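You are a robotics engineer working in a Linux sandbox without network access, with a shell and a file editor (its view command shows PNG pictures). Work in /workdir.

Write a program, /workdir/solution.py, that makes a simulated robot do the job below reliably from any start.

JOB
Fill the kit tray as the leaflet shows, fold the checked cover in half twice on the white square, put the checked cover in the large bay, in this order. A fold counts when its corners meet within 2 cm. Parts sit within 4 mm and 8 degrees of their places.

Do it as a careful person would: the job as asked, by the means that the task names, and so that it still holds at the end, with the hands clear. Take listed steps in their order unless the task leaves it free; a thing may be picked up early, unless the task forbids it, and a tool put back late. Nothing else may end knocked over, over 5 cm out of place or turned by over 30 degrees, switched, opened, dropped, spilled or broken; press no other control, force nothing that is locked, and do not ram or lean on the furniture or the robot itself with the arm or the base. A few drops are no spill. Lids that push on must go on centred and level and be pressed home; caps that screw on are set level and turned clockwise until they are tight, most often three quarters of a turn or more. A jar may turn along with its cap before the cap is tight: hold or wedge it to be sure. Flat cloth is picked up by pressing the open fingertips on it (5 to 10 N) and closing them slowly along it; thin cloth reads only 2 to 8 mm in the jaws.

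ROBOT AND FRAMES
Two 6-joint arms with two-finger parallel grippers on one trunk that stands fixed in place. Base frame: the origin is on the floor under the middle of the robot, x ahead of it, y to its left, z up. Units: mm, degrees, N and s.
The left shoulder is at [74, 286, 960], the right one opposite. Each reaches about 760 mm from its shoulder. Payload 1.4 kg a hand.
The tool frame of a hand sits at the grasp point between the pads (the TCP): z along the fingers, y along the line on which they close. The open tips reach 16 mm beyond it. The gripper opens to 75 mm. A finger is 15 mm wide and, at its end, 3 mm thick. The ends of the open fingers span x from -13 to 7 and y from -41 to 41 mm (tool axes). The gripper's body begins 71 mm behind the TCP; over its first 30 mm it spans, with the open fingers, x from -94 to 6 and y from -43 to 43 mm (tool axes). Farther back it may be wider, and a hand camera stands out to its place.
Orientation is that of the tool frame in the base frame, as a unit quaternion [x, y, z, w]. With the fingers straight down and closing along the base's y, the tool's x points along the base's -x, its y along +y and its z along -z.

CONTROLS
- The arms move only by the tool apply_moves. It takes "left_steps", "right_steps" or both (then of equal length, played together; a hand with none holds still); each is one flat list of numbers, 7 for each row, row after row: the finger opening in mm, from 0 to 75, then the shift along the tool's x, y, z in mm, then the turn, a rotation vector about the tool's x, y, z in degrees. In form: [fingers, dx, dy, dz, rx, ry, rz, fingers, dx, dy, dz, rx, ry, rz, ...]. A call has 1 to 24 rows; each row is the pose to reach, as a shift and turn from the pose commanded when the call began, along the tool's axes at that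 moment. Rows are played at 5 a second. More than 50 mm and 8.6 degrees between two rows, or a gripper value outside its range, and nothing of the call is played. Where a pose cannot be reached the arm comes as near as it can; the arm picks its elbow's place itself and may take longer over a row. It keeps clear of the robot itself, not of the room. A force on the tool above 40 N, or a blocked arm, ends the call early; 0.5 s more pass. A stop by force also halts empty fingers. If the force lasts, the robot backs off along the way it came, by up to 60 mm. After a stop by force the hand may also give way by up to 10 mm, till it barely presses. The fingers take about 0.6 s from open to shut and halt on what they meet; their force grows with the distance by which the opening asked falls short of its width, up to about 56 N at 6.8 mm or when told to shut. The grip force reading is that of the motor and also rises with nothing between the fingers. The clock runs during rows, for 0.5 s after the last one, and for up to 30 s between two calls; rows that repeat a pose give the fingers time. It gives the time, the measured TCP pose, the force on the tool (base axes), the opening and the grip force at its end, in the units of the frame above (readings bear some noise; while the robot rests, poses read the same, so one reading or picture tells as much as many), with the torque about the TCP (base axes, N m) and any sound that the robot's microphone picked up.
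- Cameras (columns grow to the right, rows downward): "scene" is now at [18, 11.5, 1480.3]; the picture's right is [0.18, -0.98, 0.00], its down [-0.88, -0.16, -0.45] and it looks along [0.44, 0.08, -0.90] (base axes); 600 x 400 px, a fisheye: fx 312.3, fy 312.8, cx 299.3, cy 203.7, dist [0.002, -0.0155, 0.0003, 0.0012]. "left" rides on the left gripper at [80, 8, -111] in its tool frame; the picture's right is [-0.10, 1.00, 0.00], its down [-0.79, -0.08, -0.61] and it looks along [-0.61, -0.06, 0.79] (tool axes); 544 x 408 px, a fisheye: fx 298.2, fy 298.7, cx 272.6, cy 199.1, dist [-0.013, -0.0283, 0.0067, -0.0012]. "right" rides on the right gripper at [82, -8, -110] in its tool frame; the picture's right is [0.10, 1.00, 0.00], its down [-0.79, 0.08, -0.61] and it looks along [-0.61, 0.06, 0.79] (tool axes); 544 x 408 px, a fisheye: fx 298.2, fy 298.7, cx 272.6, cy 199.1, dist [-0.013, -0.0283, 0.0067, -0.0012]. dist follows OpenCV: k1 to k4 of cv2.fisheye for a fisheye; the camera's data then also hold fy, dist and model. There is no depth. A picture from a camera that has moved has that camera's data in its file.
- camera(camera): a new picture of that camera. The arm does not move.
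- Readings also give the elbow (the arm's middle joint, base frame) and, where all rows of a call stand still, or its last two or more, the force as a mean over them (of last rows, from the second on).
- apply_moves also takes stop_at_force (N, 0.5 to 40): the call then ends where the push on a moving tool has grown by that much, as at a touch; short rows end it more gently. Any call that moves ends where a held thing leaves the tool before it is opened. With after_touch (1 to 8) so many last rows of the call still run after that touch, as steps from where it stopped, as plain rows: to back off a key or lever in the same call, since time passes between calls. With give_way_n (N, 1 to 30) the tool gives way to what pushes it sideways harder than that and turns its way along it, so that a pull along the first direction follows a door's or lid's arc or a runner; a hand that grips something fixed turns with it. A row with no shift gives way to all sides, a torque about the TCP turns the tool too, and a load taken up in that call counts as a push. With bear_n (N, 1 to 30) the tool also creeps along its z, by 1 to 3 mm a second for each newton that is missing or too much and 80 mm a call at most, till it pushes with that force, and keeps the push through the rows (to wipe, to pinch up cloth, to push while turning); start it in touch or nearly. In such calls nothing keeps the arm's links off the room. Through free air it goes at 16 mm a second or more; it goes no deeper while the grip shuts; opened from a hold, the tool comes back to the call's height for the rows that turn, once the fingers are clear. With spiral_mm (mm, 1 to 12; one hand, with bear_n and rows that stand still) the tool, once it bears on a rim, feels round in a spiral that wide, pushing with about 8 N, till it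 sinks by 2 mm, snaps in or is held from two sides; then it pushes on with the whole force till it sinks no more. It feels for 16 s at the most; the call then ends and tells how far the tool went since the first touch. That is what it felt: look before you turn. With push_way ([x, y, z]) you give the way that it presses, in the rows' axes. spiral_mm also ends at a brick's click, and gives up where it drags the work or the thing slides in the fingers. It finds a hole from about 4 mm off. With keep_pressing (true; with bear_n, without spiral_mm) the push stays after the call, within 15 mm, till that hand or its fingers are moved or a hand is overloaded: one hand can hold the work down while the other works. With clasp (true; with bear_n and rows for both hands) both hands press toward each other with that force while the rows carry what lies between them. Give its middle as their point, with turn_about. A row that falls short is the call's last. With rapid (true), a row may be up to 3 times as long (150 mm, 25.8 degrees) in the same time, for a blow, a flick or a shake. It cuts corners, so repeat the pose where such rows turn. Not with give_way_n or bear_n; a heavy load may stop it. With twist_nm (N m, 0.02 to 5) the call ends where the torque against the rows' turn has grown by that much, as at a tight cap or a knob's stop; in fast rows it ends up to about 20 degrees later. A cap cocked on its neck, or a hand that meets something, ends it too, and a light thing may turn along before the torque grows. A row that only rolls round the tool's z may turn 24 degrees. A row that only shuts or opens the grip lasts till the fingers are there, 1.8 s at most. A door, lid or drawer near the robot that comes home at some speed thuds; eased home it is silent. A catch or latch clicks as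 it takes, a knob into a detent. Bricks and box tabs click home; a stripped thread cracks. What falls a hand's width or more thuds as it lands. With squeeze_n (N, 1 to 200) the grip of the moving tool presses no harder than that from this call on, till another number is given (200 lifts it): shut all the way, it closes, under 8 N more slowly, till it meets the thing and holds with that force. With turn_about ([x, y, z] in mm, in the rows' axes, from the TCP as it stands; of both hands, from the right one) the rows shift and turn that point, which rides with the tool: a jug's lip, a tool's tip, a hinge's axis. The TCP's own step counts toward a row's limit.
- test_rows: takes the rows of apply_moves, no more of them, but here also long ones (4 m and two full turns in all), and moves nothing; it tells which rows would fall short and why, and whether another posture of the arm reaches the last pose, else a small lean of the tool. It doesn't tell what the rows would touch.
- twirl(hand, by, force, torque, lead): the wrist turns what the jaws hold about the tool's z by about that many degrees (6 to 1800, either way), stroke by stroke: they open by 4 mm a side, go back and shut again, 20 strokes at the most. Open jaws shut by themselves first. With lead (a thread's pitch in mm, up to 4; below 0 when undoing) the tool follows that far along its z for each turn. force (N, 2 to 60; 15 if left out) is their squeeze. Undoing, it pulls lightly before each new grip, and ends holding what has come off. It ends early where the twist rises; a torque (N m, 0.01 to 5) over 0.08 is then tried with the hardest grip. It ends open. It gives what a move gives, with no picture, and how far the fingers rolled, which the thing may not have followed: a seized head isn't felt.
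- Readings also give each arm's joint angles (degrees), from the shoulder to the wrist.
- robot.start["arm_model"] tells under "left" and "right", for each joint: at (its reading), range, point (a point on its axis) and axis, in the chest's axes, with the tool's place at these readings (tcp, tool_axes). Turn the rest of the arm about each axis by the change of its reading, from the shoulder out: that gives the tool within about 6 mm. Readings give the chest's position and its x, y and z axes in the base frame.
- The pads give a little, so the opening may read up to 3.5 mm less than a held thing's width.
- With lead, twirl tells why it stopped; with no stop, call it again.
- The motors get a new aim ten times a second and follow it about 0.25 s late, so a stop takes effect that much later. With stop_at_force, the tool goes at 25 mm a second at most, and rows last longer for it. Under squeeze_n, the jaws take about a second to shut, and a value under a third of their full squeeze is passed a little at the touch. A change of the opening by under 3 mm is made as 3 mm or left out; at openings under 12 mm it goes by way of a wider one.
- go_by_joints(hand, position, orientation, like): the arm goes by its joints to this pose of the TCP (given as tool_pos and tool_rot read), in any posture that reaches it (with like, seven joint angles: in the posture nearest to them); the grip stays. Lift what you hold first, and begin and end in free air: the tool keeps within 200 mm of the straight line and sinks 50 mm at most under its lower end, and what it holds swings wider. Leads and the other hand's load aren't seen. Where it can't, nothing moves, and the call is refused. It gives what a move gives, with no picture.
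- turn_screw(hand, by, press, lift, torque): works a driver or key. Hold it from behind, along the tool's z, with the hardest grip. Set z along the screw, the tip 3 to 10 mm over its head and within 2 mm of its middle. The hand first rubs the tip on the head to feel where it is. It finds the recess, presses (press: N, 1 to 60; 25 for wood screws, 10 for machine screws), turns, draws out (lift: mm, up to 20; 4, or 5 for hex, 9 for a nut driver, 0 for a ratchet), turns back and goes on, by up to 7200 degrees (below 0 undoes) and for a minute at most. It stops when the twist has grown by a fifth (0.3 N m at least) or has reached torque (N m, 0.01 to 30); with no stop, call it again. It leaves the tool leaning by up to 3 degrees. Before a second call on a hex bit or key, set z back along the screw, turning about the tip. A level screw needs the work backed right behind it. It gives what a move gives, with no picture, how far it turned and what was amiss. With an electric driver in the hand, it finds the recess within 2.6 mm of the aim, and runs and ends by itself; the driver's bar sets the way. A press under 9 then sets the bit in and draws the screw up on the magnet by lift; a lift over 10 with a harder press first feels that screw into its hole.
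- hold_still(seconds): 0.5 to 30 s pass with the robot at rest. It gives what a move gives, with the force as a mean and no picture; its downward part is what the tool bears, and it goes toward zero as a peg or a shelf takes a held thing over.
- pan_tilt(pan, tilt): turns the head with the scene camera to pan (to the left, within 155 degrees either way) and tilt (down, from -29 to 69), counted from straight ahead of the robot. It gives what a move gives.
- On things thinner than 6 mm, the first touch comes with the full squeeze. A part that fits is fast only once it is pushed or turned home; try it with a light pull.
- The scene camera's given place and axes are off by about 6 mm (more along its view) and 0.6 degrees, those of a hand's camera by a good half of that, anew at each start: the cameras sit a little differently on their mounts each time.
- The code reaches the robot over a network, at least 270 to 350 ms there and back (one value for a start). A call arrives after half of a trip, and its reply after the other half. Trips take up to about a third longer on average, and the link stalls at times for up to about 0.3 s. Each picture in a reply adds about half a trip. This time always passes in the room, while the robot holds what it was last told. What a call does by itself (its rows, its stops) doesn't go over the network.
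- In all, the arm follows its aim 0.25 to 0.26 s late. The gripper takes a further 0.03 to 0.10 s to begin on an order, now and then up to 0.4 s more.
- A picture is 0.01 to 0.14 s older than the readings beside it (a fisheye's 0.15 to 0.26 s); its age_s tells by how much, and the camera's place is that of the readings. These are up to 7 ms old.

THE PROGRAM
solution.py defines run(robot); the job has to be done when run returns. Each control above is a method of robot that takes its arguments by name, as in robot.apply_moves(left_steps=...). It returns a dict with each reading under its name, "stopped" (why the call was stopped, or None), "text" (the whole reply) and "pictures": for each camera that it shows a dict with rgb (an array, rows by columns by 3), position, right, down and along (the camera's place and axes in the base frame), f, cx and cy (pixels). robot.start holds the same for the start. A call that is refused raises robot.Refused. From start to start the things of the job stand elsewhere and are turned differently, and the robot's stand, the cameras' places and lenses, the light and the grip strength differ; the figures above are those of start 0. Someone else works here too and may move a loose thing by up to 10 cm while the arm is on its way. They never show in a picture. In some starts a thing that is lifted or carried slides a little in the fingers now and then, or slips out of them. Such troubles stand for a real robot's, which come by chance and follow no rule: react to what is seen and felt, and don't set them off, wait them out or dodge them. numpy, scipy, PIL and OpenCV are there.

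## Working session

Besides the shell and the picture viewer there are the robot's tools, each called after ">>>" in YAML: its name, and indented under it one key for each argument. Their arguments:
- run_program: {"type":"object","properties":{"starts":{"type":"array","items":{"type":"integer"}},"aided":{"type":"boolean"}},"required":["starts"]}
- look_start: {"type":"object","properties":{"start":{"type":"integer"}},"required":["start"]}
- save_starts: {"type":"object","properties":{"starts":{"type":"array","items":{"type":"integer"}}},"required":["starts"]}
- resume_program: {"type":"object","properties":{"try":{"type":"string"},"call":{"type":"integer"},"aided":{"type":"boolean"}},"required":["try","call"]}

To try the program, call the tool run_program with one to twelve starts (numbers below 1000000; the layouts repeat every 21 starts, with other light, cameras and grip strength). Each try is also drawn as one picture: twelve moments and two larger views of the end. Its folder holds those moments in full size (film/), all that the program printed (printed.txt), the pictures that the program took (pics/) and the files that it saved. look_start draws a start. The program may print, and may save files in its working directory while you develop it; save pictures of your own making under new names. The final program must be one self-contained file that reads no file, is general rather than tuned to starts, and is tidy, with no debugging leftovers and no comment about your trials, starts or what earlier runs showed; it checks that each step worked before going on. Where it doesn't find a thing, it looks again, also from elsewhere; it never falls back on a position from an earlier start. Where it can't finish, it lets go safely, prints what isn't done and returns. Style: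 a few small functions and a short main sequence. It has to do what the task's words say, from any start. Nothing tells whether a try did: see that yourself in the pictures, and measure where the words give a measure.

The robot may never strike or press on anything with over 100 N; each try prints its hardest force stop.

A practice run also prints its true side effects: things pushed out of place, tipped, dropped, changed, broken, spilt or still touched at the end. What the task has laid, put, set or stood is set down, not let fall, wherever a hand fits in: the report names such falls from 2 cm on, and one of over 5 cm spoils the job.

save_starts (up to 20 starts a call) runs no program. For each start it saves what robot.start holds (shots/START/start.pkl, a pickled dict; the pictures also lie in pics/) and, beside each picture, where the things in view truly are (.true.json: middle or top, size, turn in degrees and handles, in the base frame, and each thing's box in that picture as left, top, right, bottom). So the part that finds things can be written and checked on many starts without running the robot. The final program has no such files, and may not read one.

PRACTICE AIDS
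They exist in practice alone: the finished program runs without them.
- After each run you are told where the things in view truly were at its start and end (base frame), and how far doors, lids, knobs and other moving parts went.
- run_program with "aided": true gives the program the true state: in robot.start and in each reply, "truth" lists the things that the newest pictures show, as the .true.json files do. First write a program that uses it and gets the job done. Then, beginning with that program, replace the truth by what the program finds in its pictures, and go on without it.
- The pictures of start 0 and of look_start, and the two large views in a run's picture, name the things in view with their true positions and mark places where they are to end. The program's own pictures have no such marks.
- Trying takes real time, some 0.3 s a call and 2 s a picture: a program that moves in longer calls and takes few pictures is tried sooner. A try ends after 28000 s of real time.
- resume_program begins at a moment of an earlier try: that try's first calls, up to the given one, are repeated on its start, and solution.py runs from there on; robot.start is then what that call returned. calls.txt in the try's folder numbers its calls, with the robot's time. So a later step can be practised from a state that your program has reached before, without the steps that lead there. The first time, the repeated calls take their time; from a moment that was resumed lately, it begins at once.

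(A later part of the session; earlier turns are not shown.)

View /workdir/m.png

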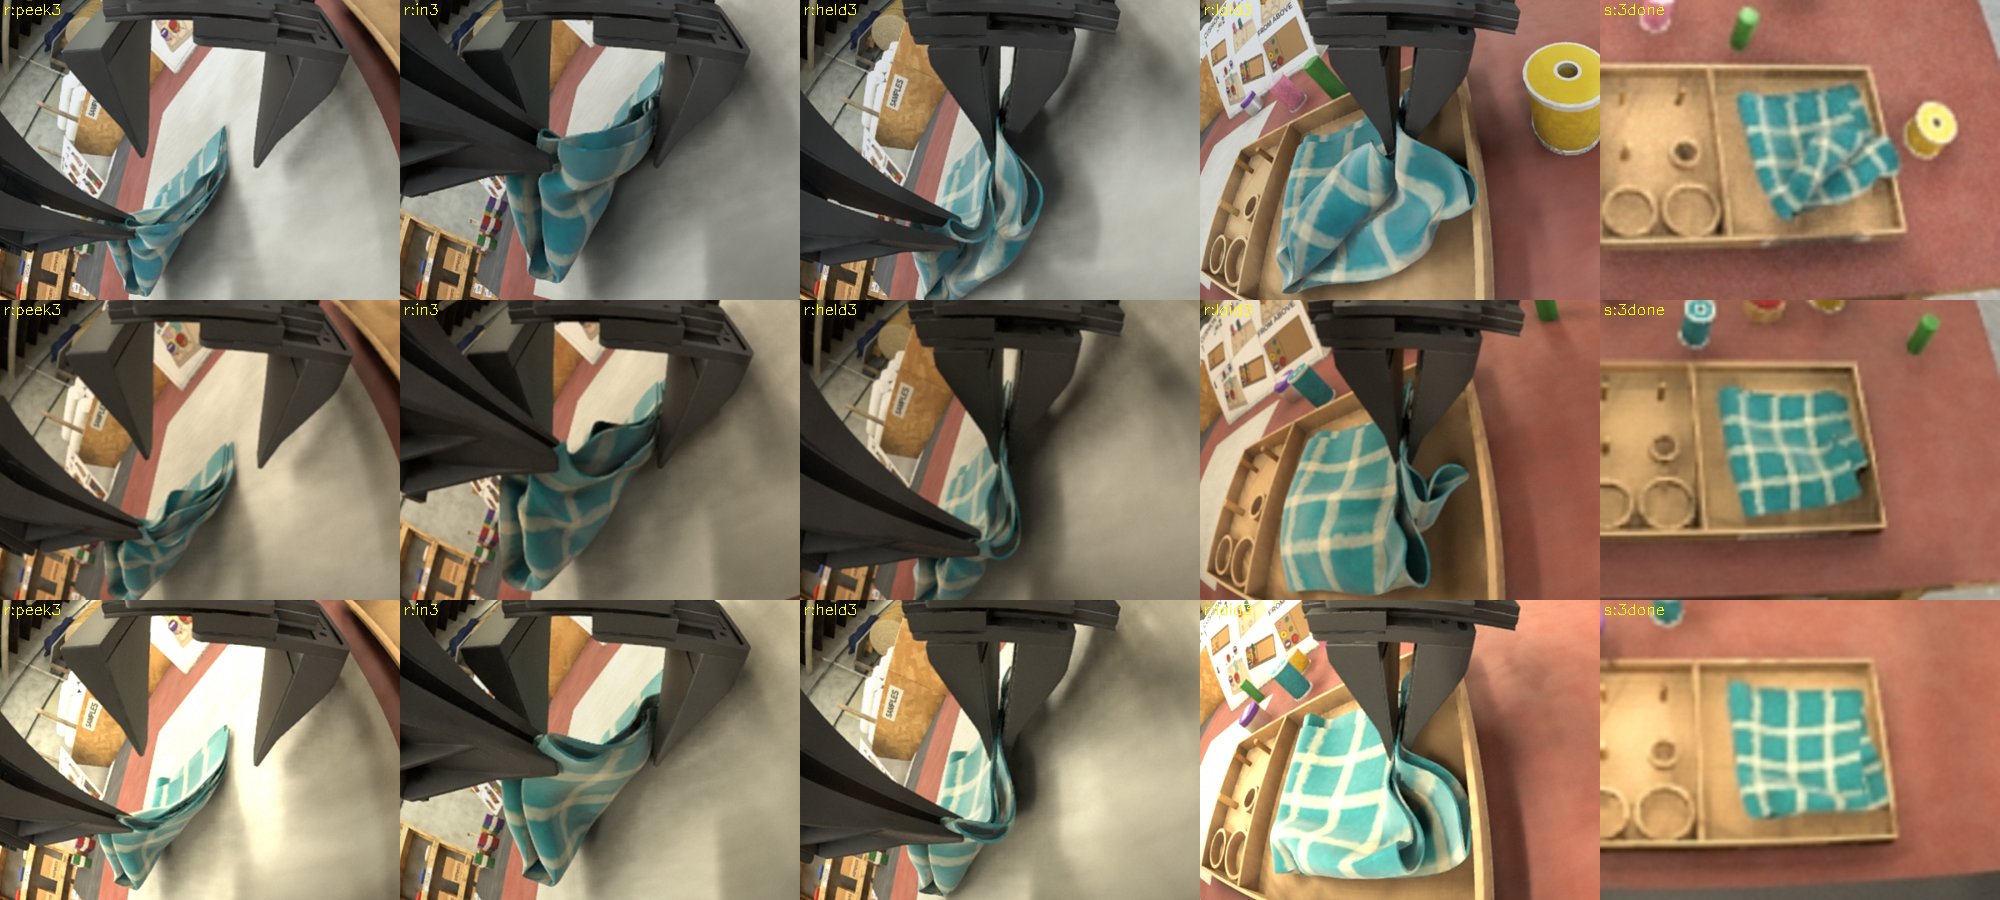

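```bash
cd /workdir; wc -l src/*.py exp/*.py; cat dev/build.sh dev/x.sh; cat src/a_geometry.py src/b_vision.py
```

```text
   107 src/a_geometry.py
   318 src/b_vision.py
    53 src/c_cover.py
   136 src/c_parts.py
    94 src/d_bench.py
   250 src/e_arm.py
    57 src/f_calibrate.py
   224 src/g_kit.py
   347 src/h_cloth.py
    62 exp/cloth1.py
    38 exp/cloth2.py
    17 exp/cloth3.py
    16 exp/cloth4.py
    15 exp/cloth5.py
    36 exp/clothlib.py
    19 exp/collect.py
    47 exp/common.py
     8 exp/g1.py
    22 exp/g2.py
    17 exp/g3.py
    12 exp/g4.py
    19 exp/g5.py
     7 exp/g6.py
    21 exp/g7.py
    33 exp/g8.py
    31 exp/g9.py
    44 exp/h1.py
    37 exp/h1lib.py
    71 exp/h2.py
    13 exp/k1.py
    28 exp/k2.py
     9 exp/k3.py
     9 exp/k4.py
     9 exp/k5.py
    34 exp/k6.py
    21 exp/k7.py
    35 exp/k8.py
    24 exp/k9.py
    18 exp/kitlib.py
    12 exp/m1.py
    30 exp/m2.py
    17 exp/m3.py
    15 exp/p1.py
    37 exp/p2.py
    19 exp/p3.py
    14 exp/probe.py
  2502 total
#!/bin/bash
# usage: build.sh main.py
cd /workdir; cat src/[a-y]_*.py ${1:-src/z_main.py} > solution.py; python3 -m py_compile solution.py && wc -l solution.py
#!/bin/bash
cd /workdir; cat exp/common.py exp/clothlib.py exp/kitlib.py exp/$1.py > /tmp/m.py; dev/build.sh /tmp/m.py; echo ${2:-0} > /tmp/variant
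"""Fill the kit tray, fold the checked cover twice and lay it in the large bay."""
from functools import lru_cache
from itertools import product

import cv2
import numpy as np
from scipy import ndimage
from scipy.optimize import least_squares
from scipy.spatial.distance import cdist
from scipy.spatial.transform import Rotation

TABLE = 740.0
UP = np.array([0.0, 0.0, 1.0])


class Trouble(Exception):
    """A step did not work out."""


# ---------------------------------------------------------------- geometry

def turn(vector):
    return Rotation.from_rotvec(vector, degrees=True).as_matrix()


def turn_of(matrix):
    return Rotation.from_matrix(matrix).as_rotvec(degrees=True)


def about(axis, degrees):
    c, s = np.cos(np.radians(degrees)), np.sin(np.radians(degrees))
    i, j = (axis + 1) % 3, (axis + 2) % 3
    m = np.zeros(np.shape(c) + (3, 3))
    m[..., axis, axis], m[..., i, i], m[..., i, j], m[..., j, i], m[..., j, j] = 1, c, -s, s, c
    return m


def dot(a, b):
    return (a * b).sum(-1)


def norm(v):
    return np.linalg.norm(v, axis=-1)


def unit(v):
    return v / (norm(v)[..., None] + 1e-12)


def heading(v):
    return np.degrees(np.arctan2(v[..., 1], v[..., 0]))


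def wrap(degrees):
    return (degrees + 180) % 360 - 180


def at(xy, height=0.0):
    """The point that lies so high over the table at xy."""
    return np.array([xy[0], xy[1], TABLE + height])


DOWN = np.diag([-1.0, 1.0, -1.0])


def facing(yaw, tilt=0.0):
    """Fingers down, jaws level, the hand's camera looking toward yaw and the tips leaning that way by tilt."""
    return about(2, yaw) @ about(1, -tilt) @ DOWN


# ---------------------------------------------------------------- kinematics

SHOULDER = {'left': np.array([60.0, 300.0, 960.0]), 'right': np.array([60.0, -300.0, 960.0])}
WRIST = np.array([44.0, 0.0, 166.3])
UPPER_ARM, FOREARM = 264.0, np.array([245.0, 0.0, 60.0])
LOWEST = np.array([-115.0, -60.0, 20.0, -85.0, -85.0, -114.0])
HIGHEST = np.array([115.0, 114.0, 165.0, 85.0, 85.0, 114.0])


def links(q):
    """Elbow, wrist and TCP from the shoulder, and the tool's axes, at the joint angles q (or at many such)."""
    yaw, lift, bend, pitch, side, roll = np.moveaxis(q, -1, 0)
    r = about(2, yaw)
    elbow = 20 * r[..., 0] + (r @ about(1, lift))[..., 2] * UPPER_ARM
    wrist = elbow + r @ about(1, lift + bend - 90) @ FOREARM
    r = r @ about(1, lift + bend + pitch - 180)
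    tool = r @ about(0, side) @ about(2, roll) @ DOWN
    return elbow, wrist, wrist - 74 * r[..., 2] + tool @ WRIST, tool


def solve(p, r):
    """The joint angles that put the TCP at p from the shoulder; a straight arm where it is too far."""
    w = p - r @ WRIST
    yaw = heading(w)
    m = about(2, -yaw) @ r @ DOWN
    pitch, side, roll = np.degrees([np.arctan2(m[..., 0, 2], m[..., 2, 2]), -np.arcsin(np.clip(m[..., 1, 2], -1, 1)),
                                    np.arctan2(m[..., 1, 0], m[..., 1, 1])])
    out, up = norm(w[..., :2]) - 20 + 74 * np.sin(np.radians(pitch)), w[..., 2] + 74 * np.cos(np.radians(pitch))
    fore = norm(FOREARM)
    bend = np.arccos(np.clip((out ** 2 + up ** 2 - UPPER_ARM ** 2 - fore ** 2) / (2 * UPPER_ARM * fore), -1, 1))
    lift = np.degrees(np.arctan2(out, up) - np.arctan2(fore * np.sin(bend), UPPER_ARM + fore * np.cos(bend)))
    elbow = np.degrees(bend + np.arctan2(FOREARM[2], FOREARM[0]))
    return np.stack([yaw, lift, elbow, pitch + 180 - lift - elbow, side, roll], -1)


def in_range(q, margin=0.0):
    return ((q > LOWEST + margin) & (q < HIGHEST - margin)).all(-1)


# ---------------------------------------------------------------- pictures

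class View:
    """A fisheye picture and the pose (p, r) of its camera. red and blue are logs of their ratio to green."""

    def __init__(self, picture):
        self.rgb = np.asarray(picture['rgb'], np.float32)
        self.p = np.array(picture['position'], float)
        self.r = Rotation.from_matrix(np.array([picture[k] for k in ('right', 'down', 'along')]).T).as_matrix()
        self.focal = np.array([picture['f'], picture['fy']])
        self.centre = np.array([picture['cx'], picture['cy']])
        self.dist = np.array(picture['dist'])
        self.soft = cv2.GaussianBlur(self.rgb, (0, 0), 0.7)
        red, green, blue = np.moveaxis(np.log(self.soft + 6), 2, 0)
        self.red, self.blue, self.light = red - green, blue - green, self.soft.max(2)

    def stretch(self, angle):
        s, k = angle * angle, self.dist
        return 1 + s * (k[0] + s * (k[1] + s * (k[2] + s * k[3])))

    def pixels(self, points):
        """Where points in the camera's own axes show."""
        off = np.hypot(points[..., 0], points[..., 1]) + 1e-9
        angle = np.minimum(np.arctan2(off, points[..., 2]), 1.4)
        return points[..., :2] * (angle * self.stretch(angle) / off)[..., None] * self.focal + self.centre

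    def own(self, points):
        return (np.asarray(points, float) - self.p) @ self.r

    def project(self, points):
        return self.pixels(self.own(points))

    def rays(self, pixels):
        m = (np.asarray(pixels, float) - self.centre) / self.focal
        angle = off = norm(m) + 1e-9
        for _ in range(6):
            angle = off / self.stretch(angle)
        return np.concatenate([m * (np.sin(angle) / off)[..., None], np.cos(angle)[..., None]], -1) @ self.r.T

    def on_level(self, pixels, height):
        rays = self.rays(pixels)
        return self.p + rays * ((TABLE + height - self.p[2]) / rays[..., 2])[..., None]


def sample(image, pixels):
    """The image at the pixels; zero outside it."""
    flat = pixels.astype(np.float32).reshape(-1, pixels.shape[-2], 2)
    return cv2.remap(image, flat, None, cv2.INTER_LINEAR).reshape(pixels.shape[:-1] + image.shape[2:])


def blur(image, sigma):
    return cv2.GaussianBlur(image.astype(np.float32), (0, 0), sigma)


def disc(radius):
    return cv2.getStructuringElement(cv2.MORPH_ELLIPSE, (2 * radius + 1, 2 * radius + 1))


def grow(mask, radius):
    return cv2.dilate(mask.astype(np.uint8), disc(radius)) > 0


def shrink(mask, radius):
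    return cv2.erode(mask.astype(np.uint8), disc(radius)) > 0


def dark(view):
    """The robot's own dark grey, and the black corners of the picture."""
    rgb = blur(view.rgb, 1.2)
    top = rgb.max(2)
    return grow(shrink(((top - rgb.min(2) < 0.25 * top) & (top < 135)) | (top < 35), 1), 1)


def unhidden(view):
    usable = ~grow(dark(view), 3)
    usable[:3] = usable[-3:] = usable[:, :3] = usable[:, -3:] = False
    return usable


def wood(view):
    return (view.red + view.blue < 0.08) & (view.red - view.blue > 0.33) & (view.red > 0) & (view.light > 50)


def table_red(view):
    return (view.red + view.blue > 0.1) & (view.red > 0.22) & (view.blue < 0.05)


def white(view):
    return (view.soft.min(2) > 0.7 * view.light) & (view.light > 115)


def teal(view):
    return (view.red < -0.28) & (abs(view.blue) < 0.3) & (view.light > 40)


# An outline is an array of samples: a point, a point farther along the edge and a point on its darker side.

def straight(a, b, outward, spacing=6.0):
    a, b = np.array(a, float), np.array(b, float)
    n = max(2, int(norm(b - a) / spacing))
    points = a + (b - a) * ((np.arange(n) + 0.5) / n)[:, None]
    return np.stack([points, points + 0.2 * unit(b - a), points + 0.2 * np.array(outward)], 1)


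def circle(centre, radius, outward=1, n=36):
    a = np.arange(n) * 2 * np.pi / n
    spokes = np.stack([np.cos(a), np.sin(a), 0 * a], 1)
    points = np.array(centre) + radius * spokes
    return np.stack([points, points + 0.2 * np.cross(UP, spokes), points + 0.2 * outward * spokes], 1)


def edge_points(view, shades, outline, span, usable):
    """For each sample, the sharpest fall of its shade within span pixels across it: place, normal, whether found."""
    seen = view.pixels(outline)
    start, along = seen[:, 0], unit(seen[:, 1] - seen[:, 0])
    across = along[:, ::-1] * [-1, 1]
    across *= np.sign((across * (seen[:, 2] - start)).sum(1))[:, None]
    steps = np.arange(-span - 1, span + 1.01, 0.5)
    spots = start[:, None] + across[:, None] * steps[:, None]
    profiles = np.array([sum(sample(shade, spots + k * along[:, None]) for k in (-1, 0, 1)) / 3 for shade, _ in shades])
    rows = np.arange(len(outline))
    profile = profiles[np.searchsorted(np.cumsum([count for _, count in shades]), rows, 'right'), rows]
    fall = profile[:, :-2] - profile[:, 2:]
    best = fall[:, 1:-1].argmax(1) + 1
    before, peak, after = fall[rows, best - 1], fall[rows, best], fall[rows, best + 1]
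    offset = steps[best + 1] + 0.25 * (before - after) / np.minimum(before - 2 * peak + after, -1e-6)
    visible = sample(usable, start[None])[0] > 0.99
    return start + across * offset[:, None], across, visible & (peak >= np.maximum(before, after)) & (peak > 0.02), visible


def fit_outline(view, shades, model, spread, spans, usable):
    """Fit the numbers of model, zero to within spread, to the edges. Gives them and each sample's fit and sight.

    shades holds images, each with the count of samples that show in it."""
    x = np.zeros(len(spread))
    usable = usable.astype(np.float32)
    for span in spans:
        targets, across, found, visible = edge_points(view, shades, model(x), span, usable)

        def misses(y):
            return ((view.pixels(model(y)[:, 0]) - targets) * across).sum(1)
        slopes = np.stack([(misses(x + 0.01 * e) - misses(x)) / 0.01 for e in np.eye(len(x))], 1)
        for _ in range(4):
            miss = misses(x)
            weights = found / (1 + (miss / (0.25 * span)) ** 2) / span ** 2
            prior = 1 / np.array(spread, float) ** 2
            x = x - np.linalg.solve(slopes.T @ (slopes * weights[:, None]) + np.diag(prior),
                                    slopes.T @ (weights * miss) + prior * x)
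    return x, found & (abs(misses(x)) < 0.8), visible


def brightness(view):
    light = view.soft[..., 1] ** 1.5
    return light / (1.5 * blur(light, 12) + 10)


# ---------------------------------------------------------------- the tray

TRAY_HALF = np.array([100.0, 163.0])
WALL_TOP, CUP_TOP, PEG_TOP, FLOOR = 26.0, 19.0, 36.0, 5.0
WALLS = [((-98, -161), (-98, 161)), ((98, -161), (98, 161)), ((-98, -161), (98, -161)), ((-98, 161), (98, 161)),
         ((-98, 31), (98, 31))]
CUPS = [((0, 66), 13.8), ((-64, 66), 27.1), ((-64, 128), 24.95)]
PEGS = [(64, 128), (64, 66), (0, 128)]


def tray_outline(half=2.0):
    """Both edges of the light tops of the walls and cups, about the tray's middle on the table."""
    parts = []
    for a, b in WALLS:
        a, b = np.array([*a, WALL_TOP]), np.array([*b, WALL_TOP])
        along = unit(b - a)
        for side in (np.cross(UP, along), -np.cross(UP, along)):
            parts.append(straight(a + 4 * along + half * side, b - 4 * along + half * side, side))
    for centre, radius in CUPS:
        parts += [circle([*centre, CUP_TOP], radius + s * half, s) for s in (1, -1)]
    return np.concatenate(parts)


TRAY_EDGES, TRAY_RIDGES = tray_outline(), tray_outline(0.0)[::3, 0]


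def fit_tray(view, p, r, spans, usable):
    """Refine the tray's pose (p, r) in the camera's axes. Also gives the share and count of the edges that fit."""
    def model(x):
        return TRAY_EDGES @ (r @ turn(x[3:])).T + p + x[:3]
    x, good, visible = fit_outline(view, [(brightness(view), np.inf)], model, [30] * 3 + [8] * 3, spans, usable)
    return p + x[:3], r @ turn(x[3:]), good.sum() / max(visible.sum(), 1), good.sum()


def ridges(view, width):
    light = np.log(view.soft[..., 1] + 10)
    return np.minimum(cv2.morphologyEx(light, cv2.MORPH_TOPHAT, disc(width)), 0.2) * wood(view)


def search_tray(view, p, r, usable):
    """The tray's pose in a hand camera's axes, where the camera may point some degrees off."""
    ridge = blur(ridges(view, 5) * usable, 2.5)
    grid = np.arange(-9, 9.1, 0.75)
    guesses = []
    for roll in np.arange(-7.5, 7.6, 1.5):
        spins = turn([(a, b, roll) for a in grid for b in grid])
        scores = sample(ridge, view.pixels((TRAY_RIDGES @ r.T + p) @ spins.transpose(0, 2, 1))).sum(1)
        guesses += [(scores[i], spins[i]) for i in np.argsort(-scores)[:1]]
    guesses.sort(key=lambda guess: -guess[0])
    fits = [fit_tray(view, spin @ p, spin @ r, (6, 5, 4, 3, 2, 2), usable) for _, spin in guesses[:3]]
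    return max(fits, key=lambda fit: fit[3])


# ---------------------------------------------------------------- the table as the head sees it

SQUARE_HALF = 182.0
LEAFLET = np.array([[-96.0, -210, 0], [-96, 210, 0], [58, 210, 265], [58, -210, 265]])


def placed(points, place):
    """Points of a thing that stands on the table at place = (x, y, yaw)."""
    return points @ about(2, place[2]).T + at(place)


def rectangle(half_x, half_y, height=0.0):
    return np.array([[-half_x, -half_y, height], [-half_x, half_y, height], [half_x, half_y, height],
                     [half_x, -half_y, height]])


def border(corners, spacing=6.0):
    """The outline of a flat, light polygon."""
    middle = corners.mean(0)
    return np.concatenate([straight(a, b, unit((a + b) / 2 - middle), spacing)
                           for a, b in zip(corners, np.roll(corners, -1, 0))])


def scan(view, terms, low, high, steps):
    """The place (x, y, yaw) from low to high at which the terms (image, points) add up highest, and that sum."""
    low, high, steps = (np.array(a, float) for a in (low, high, steps))
    for _ in range(2):
        xs, ys, yaws = (np.arange(a, b + 1e-6, step) for a, b, step in zip(low, high, steps))
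        spots = np.stack(np.meshgrid(xs, ys, [TABLE], indexing='ij'), -1).reshape(-1, 1, 3)
        scores = np.array([sum(sample(image, view.project(spots + points @ about(2, yaw).T)).mean(1)
                               for image, points in terms) for yaw in yaws])
        i, j = np.unravel_index(scores.argmax(), scores.shape)
        best = np.array([*spots[j, 0, :2], yaws[i]])
        reach = steps * (high > low)
        low, high, steps = best - reach, best + reach, steps / 4
    return best, scores.max()


def scan_shape(view, inside, outside, corners, low, high, steps):
    """Find a polygon that has one thing just inside its border and another just outside."""
    rim = border(corners, 45)
    out = 70 * (rim[:, 2] - rim[:, 0])
    return scan(view, [(blur(inside, 1.5), rim[:, 0] - out), (blur(outside, 1.5), rim[:, 0] + out)], low, high, steps)


def scan_tray(view):
    return scan_shape(view, wood(view), ~wood(view), rectangle(*TRAY_HALF, 20), (180, -480, -24), (640, 160, 24),
                      (12, 12, 6))


def place_tray(view):
    tray, sure = scan_tray(view)
    if sure < 1.1:
        raise Trouble('the tray is not in sight')
    return tray + fit_outline(view, [(brightness(view), np.inf)], lambda x: view.own(placed(TRAY_EDGES[::2], tray + x)),
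                              (10, 10, 2), (3, 2, 2, 1.5, 1.5), unhidden(view))[0]


def scan_table(view):
    """The places of the tray, the white square and the leaflet's stand."""
    tray, sure = scan_tray(view)
    square, surer = scan_shape(view, white(view) + 0.6 * grow(teal(view), 2), table_red(view),
                               rectangle(SQUARE_HALF, SQUARE_HALF), (250, -100, -6), (620, 500, 6), (12, 12, 6))
    if min(sure, surer) < 1.2:
        raise Trouble('the tray or the white square is not in sight')
    leaflet, _ = scan_shape(view, white(view), ~white(view), LEAFLET, (square[0] + 200, -250, -6),
                            (square[0] + 500, 500, 6), (12, 12, 6))
    return tray, square, leaflet


def level_head(view, tray, square):
    """Correct the head camera's pose by the tray's and the square's edges. Gives the correction and both places."""
    edges = border(rectangle(SQUARE_HALF, SQUARE_HALF))

    def model(x):
        points = np.concatenate([placed(TRAY_EDGES[::2], tray + x[6:9]), placed(edges, square + x[9:])])
        return (points - view.p - x[:3]) @ turn(x[3:6]) @ view.r
    usable = ~grow(teal(view), 4) & ~grow(dark(view), 2)
    x, _, _ = fit_outline(view, [(brightness(view), np.inf)], model, [6, 6, 9, .6, .6, .6] + [10, 10, 2] * 2,
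                          (3, 2, 2, 1.5, 1.5), usable)
    return x[:6], tray + x[6:9], square + x[9:]


# ---------------------------------------------------------------- the gripper in its own camera

def finger_outline(width):
    tip, knee, root = np.array([[6.7, 2.8, 14.4], [7.0, 7.4, -12.8], [7.0, 20.3, -44.0]])
    inner, heel, back = np.array([[6.7, 0.0, 14.4], [-7.0, 0.1, 14.7], [-45.0, 0.8, -37.0]])
    edges = [(tip, knee, (0, -1, 0), 2.5), (knee, root, (0, -1, 0), 2.2), (inner, heel, (0, 1, 0), 2.5),
             (heel, back, (0, 1, 0), 3.5), (inner, tip, (-1, 0, -1), 0.7)]
    one = np.concatenate([straight(0.9 * a + 0.1 * b, 0.1 * a + 0.9 * b, side, step) for a, b, side, step in edges])
    one = one + [0, width / 2, 0]
    return np.concatenate([one, one * [1, -1, 1]])


def fit_mount(view, p, r, width):
    """Where the camera, given as (p, r) in the tool's axes, really sits, by the fingers' outline in its picture."""
    edges = finger_outline(width)
    shade = view.light / 150
    grid = np.arange(-12, 12.1, 1.5)
    shifts = np.stack(np.meshgrid(grid, grid, grid), -1).reshape(-1, 1, 3)
    soft, inward = blur(shade, 1.2), 6 * (edges[:, 2] - edges[:, 0])
    contrast = sum(s * sample(soft, view.pixels((edges[:, 0] - s * inward - p - shifts) @ r)) for s in (1, -1))
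    p = p + shifts[np.minimum(contrast, 0.4).mean(1).argmax(), 0]
    x, good, _ = fit_outline(view, [(shade, np.inf)], lambda x: (edges - p - x[:3]) @ turn(x[3:]) @ r,
                             [3] * 3 + [0.2] * 3, (3, 2, 2, 2), np.ones(shade.shape))
    return p + x[:3], good.mean()
```

```bash
cd /workdir; cat src/c_cover.py src/d_bench.py
```

```text
# ---------------------------------------------------------------- finding the cover

def from_above(view, image, middle, half, step, height=2.0):
    """The image as it would show straight from above on a level round middle, and the places of its pixels."""
    offsets = np.arange(-half, half + 0.1, step)
    grid = at(middle, height) + np.stack(np.meshgrid(offsets, offsets, [0], indexing='ij'), -1)[:, :, 0]
    return sample(image.astype(np.float32), view.project(grid)), grid


class Cover:
    """The cover as it lies near middle: its outline, four corners (anticlockwise), sides and how well it fills them."""

    def __init__(self, view, middle):
        shade, grid = from_above(view, -view.red * (abs(view.blue) < 0.35), middle, 400, 1.5)
        mask = shrink(grow(shade > 0.19, 16), 16)
        contours = cv2.findContours(mask.astype(np.uint8), cv2.RETR_EXTERNAL, cv2.CHAIN_APPROX_NONE)[0]
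        if not contours or max(map(cv2.contourArea, contours)) < 3000:
            raise Trouble('the cover is not in sight')
        columns, rows = max(contours, key=cv2.contourArea)[:, 0].T
        self.outline = grid[rows, columns] - 2 * UP
        flat = self.outline[:, :2].astype(np.float32)
        box = np.array([at(xy) for xy in cv2.boxPoints(cv2.minAreaRect(flat))])
        self.middle = box.mean(0)
        box = np.array(sorted(box, key=lambda corner: heading(corner - self.middle)))
        self.sides = np.sort(norm(box[:2] - box[1:3]))
        self.filled = cv2.contourArea(flat) / self.sides.prod()
        self.corners = np.array([self.corner(box[k], box[k - 1], box[k - 3]) for k in range(4)])

    def corner(self, near, before, after):
        """Where the edges meet that run from near the one point toward the other two."""
        axes = unit(np.array([before, after]) - near)
        own = (self.outline - near) @ axes.T
        lines = []
        for along, across in (own.T, own.T[::-1]):
            edge = (along > across + 10) & (along < 75) & (across < 35)
            lines.append(np.polyfit(along[edge], across[edge], 1) if edge.sum() > 8 else (0, 0))
        (a, b), (c, d) = lines
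        return near + np.linalg.solve([[-a, 1], [1, -c]], [b, d]) @ axes

    def tip(self, way):
        """The corner that sticks out farthest along way, and the way in from it."""
        near = self.outline[(self.outline @ way).argmax()]
        inward = unit(self.outline[abs(norm(self.outline - near) - 45) < 10].mean(0) - near)
        corner = self.corner(near, *(near + about(2, side) @ inward for side in (45, -45)))
        return corner, inward

    def crossing(self, point, way):
        """Where a line from a point within the cover leaves it."""
        offsets = self.outline - point
        edge = (abs(offsets @ np.cross(UP, way)) < 12) & (offsets @ way > 0)
        return point + way * np.median(offsets[edge] @ way)


# ---------------------------------------------------------------- keeping clear

@lru_cache
def hand_balls(opening):
    """Balls (x, y, z, radius) that cover the fingers, the gripper's body and its camera, in the tool's axes."""
    levels, back, thick = np.array([[-62, -44, -37, -13, 15.5], [-94, -94, -46, -28, -8], [20.3, 20.3, 17, 7.4, 2.8]])
    balls = [(x, side * (opening / 2 + t), z, 0) for z in (15.5, 11, 6, 0, -6, -13, -21, -29, -37, -44, -62)
             for x in np.linspace(np.interp(z, levels, back), 7, 4) for t in (0, np.interp(z, levels, thick))
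             for side in (1, -1)]
    balls += [(x, y, z, 10) for x in (-84, -60, -30, -4) for y in (-33, 0, 33) for z in (-68, -95)]
    balls += [(x, 0, -130, 14) for x in (15, 38, 61)]
    return np.array(balls + [(-44, 0, -125, 42), (-44, 0, -166, 40), (92, 0, -123, 23)], float)


def gap_between(a, b):
    return (cdist(a[:, :3], b[:, :3]) - a[:, 3:] - b[:, 3]).min()


class Bench:
    """What stands on the table: places (x, y, yaw) of the fixtures, and the parts."""

    def __init__(self, robot):
        self.robot, self.head_error = robot, np.zeros(6)
        self.tray = self.square = self.leaflet = None
        self.parts, self.arms = kit(), []

    def look(self, park=True):
        """The head's view of the table, with the arms out of its way."""
        for arm in self.arms * park:
            arm.park()
        view = View(self.robot.camera(camera='scene')['pictures']['scene'])
        view.p, view.r = view.p + self.head_error[:3], turn(self.head_error[3:]) @ view.r
        return view

    def survey(self):
        """Look where the tray and the parts stand now."""
        view = self.look()
        self.tray = place_tray(view)
        cover, _ = scan_shape(view, teal(view), ~teal(view), rectangle(150, 150), self.square - [132, 132, 42],
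                              self.square + [132, 132, 42], (12, 12, 6))
        self.cover, self.view = placed(rectangle(158, 158), cover), view
        feet = patch(placed(np.array([150, -280, 0]), self.square), 520, 5)
        feet = feet[(feet[:, 0] > self.square[0] - 230) & (feet[:, 0] < self.leaflet[0] + 130)]
        for part in self.parts:
            if not self.spot(view, part, feet):
                part.foot = None

    def spot(self, view, part, feet):
        """Find the part on or near one of feet."""
        pictures = LEAFLET + 0.12 * np.roll(LEAFLET, 2, 0) * [1, -1, 1] - 0.12 * LEAFLET
        usable = ~covered(view, placed(pictures, self.leaflet))
        if 'teal' in part.name:
            usable &= ~covered(view, self.cover)
        feet = patch(feet[part.match(view, feet, UP, usable).argmax()], 6, 1.5)
        scores = part.match(view, feet, UP, usable)
        NOTE('spot', None, part=part, score=scores.max(), foot=feet[scores.argmax()])
        if scores.max() < 0.3:
            return False
        foot = feet[scores.argmax()]
        if norm(foot - view.p) < 400:
            foot = part.fit(view, foot, UP, np.diag([4, 4, 1.5, 0.3, 0.3, 0])[:5])[0]
        if part.foot is None or norm(foot - part.foot) > 12:
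            part.lettering = None
        part.foot, part.up = foot, UP
        return True

    def seat(self, part):
        return placed(part.seat, self.tray)

    def posts(self, but):
        """Upright obstacles as rows (x, y of one end, x, y of the other, radius, height)."""
        shapes = [(a, b, 2, WALL_TOP) for a, b in WALLS] + [(c, c, radius + 2, CUP_TOP) for c, radius in CUPS]
        shapes += [(c, c, 5, PEG_TOP) for c in PEGS]
        posts = [(*placed(np.array([*a, 0]), self.tray)[:2], *placed(np.array([*b, 0]), self.tray)[:2], *size)
                 for a, b, *size in shapes]
        return np.array(posts + [part.post() for part in self.parts if part is not but and part.foot is not None], float)

    def clearance(self, balls, but=None):
        """The least room that the balls leave to the table and all on it but one part."""
        points, radii = balls[:, :3] - TABLE * UP, balls[:, 3]
        room = points[:, 2]
        if self.tray is not None:
            posts = self.posts(but)
            offset, span = points[:, None, :2] - posts[:, :2], posts[:, 2:4] - posts[:, :2]
            share = np.clip((offset * span).sum(2) / ((span * span).sum(1) + 1e-9), 0, 1)
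            beside, above = norm(offset - share[..., None] * span) - posts[:, 4], points[:, 2:] - posts[:, 5]
            gaps = np.where((beside > 0) & (above > 0), np.hypot(beside, above), np.maximum(beside, above))
            own = (balls[:, :3] - at(self.leaflet)) @ about(2, self.leaflet[2])
            front = (own - LEAFLET[0]) @ unit(np.cross(LEAFLET[3] - LEAFLET[0], [0, 1, 0]))
            stand = np.max([front, abs(own[:, 1]) - LEAFLET[1, 1], own[:, 2] - LEAFLET[2, 2]], 0)
            room = np.min([room, gaps.min(1), stand - 8], 0)
        return (room - radii).min()
```

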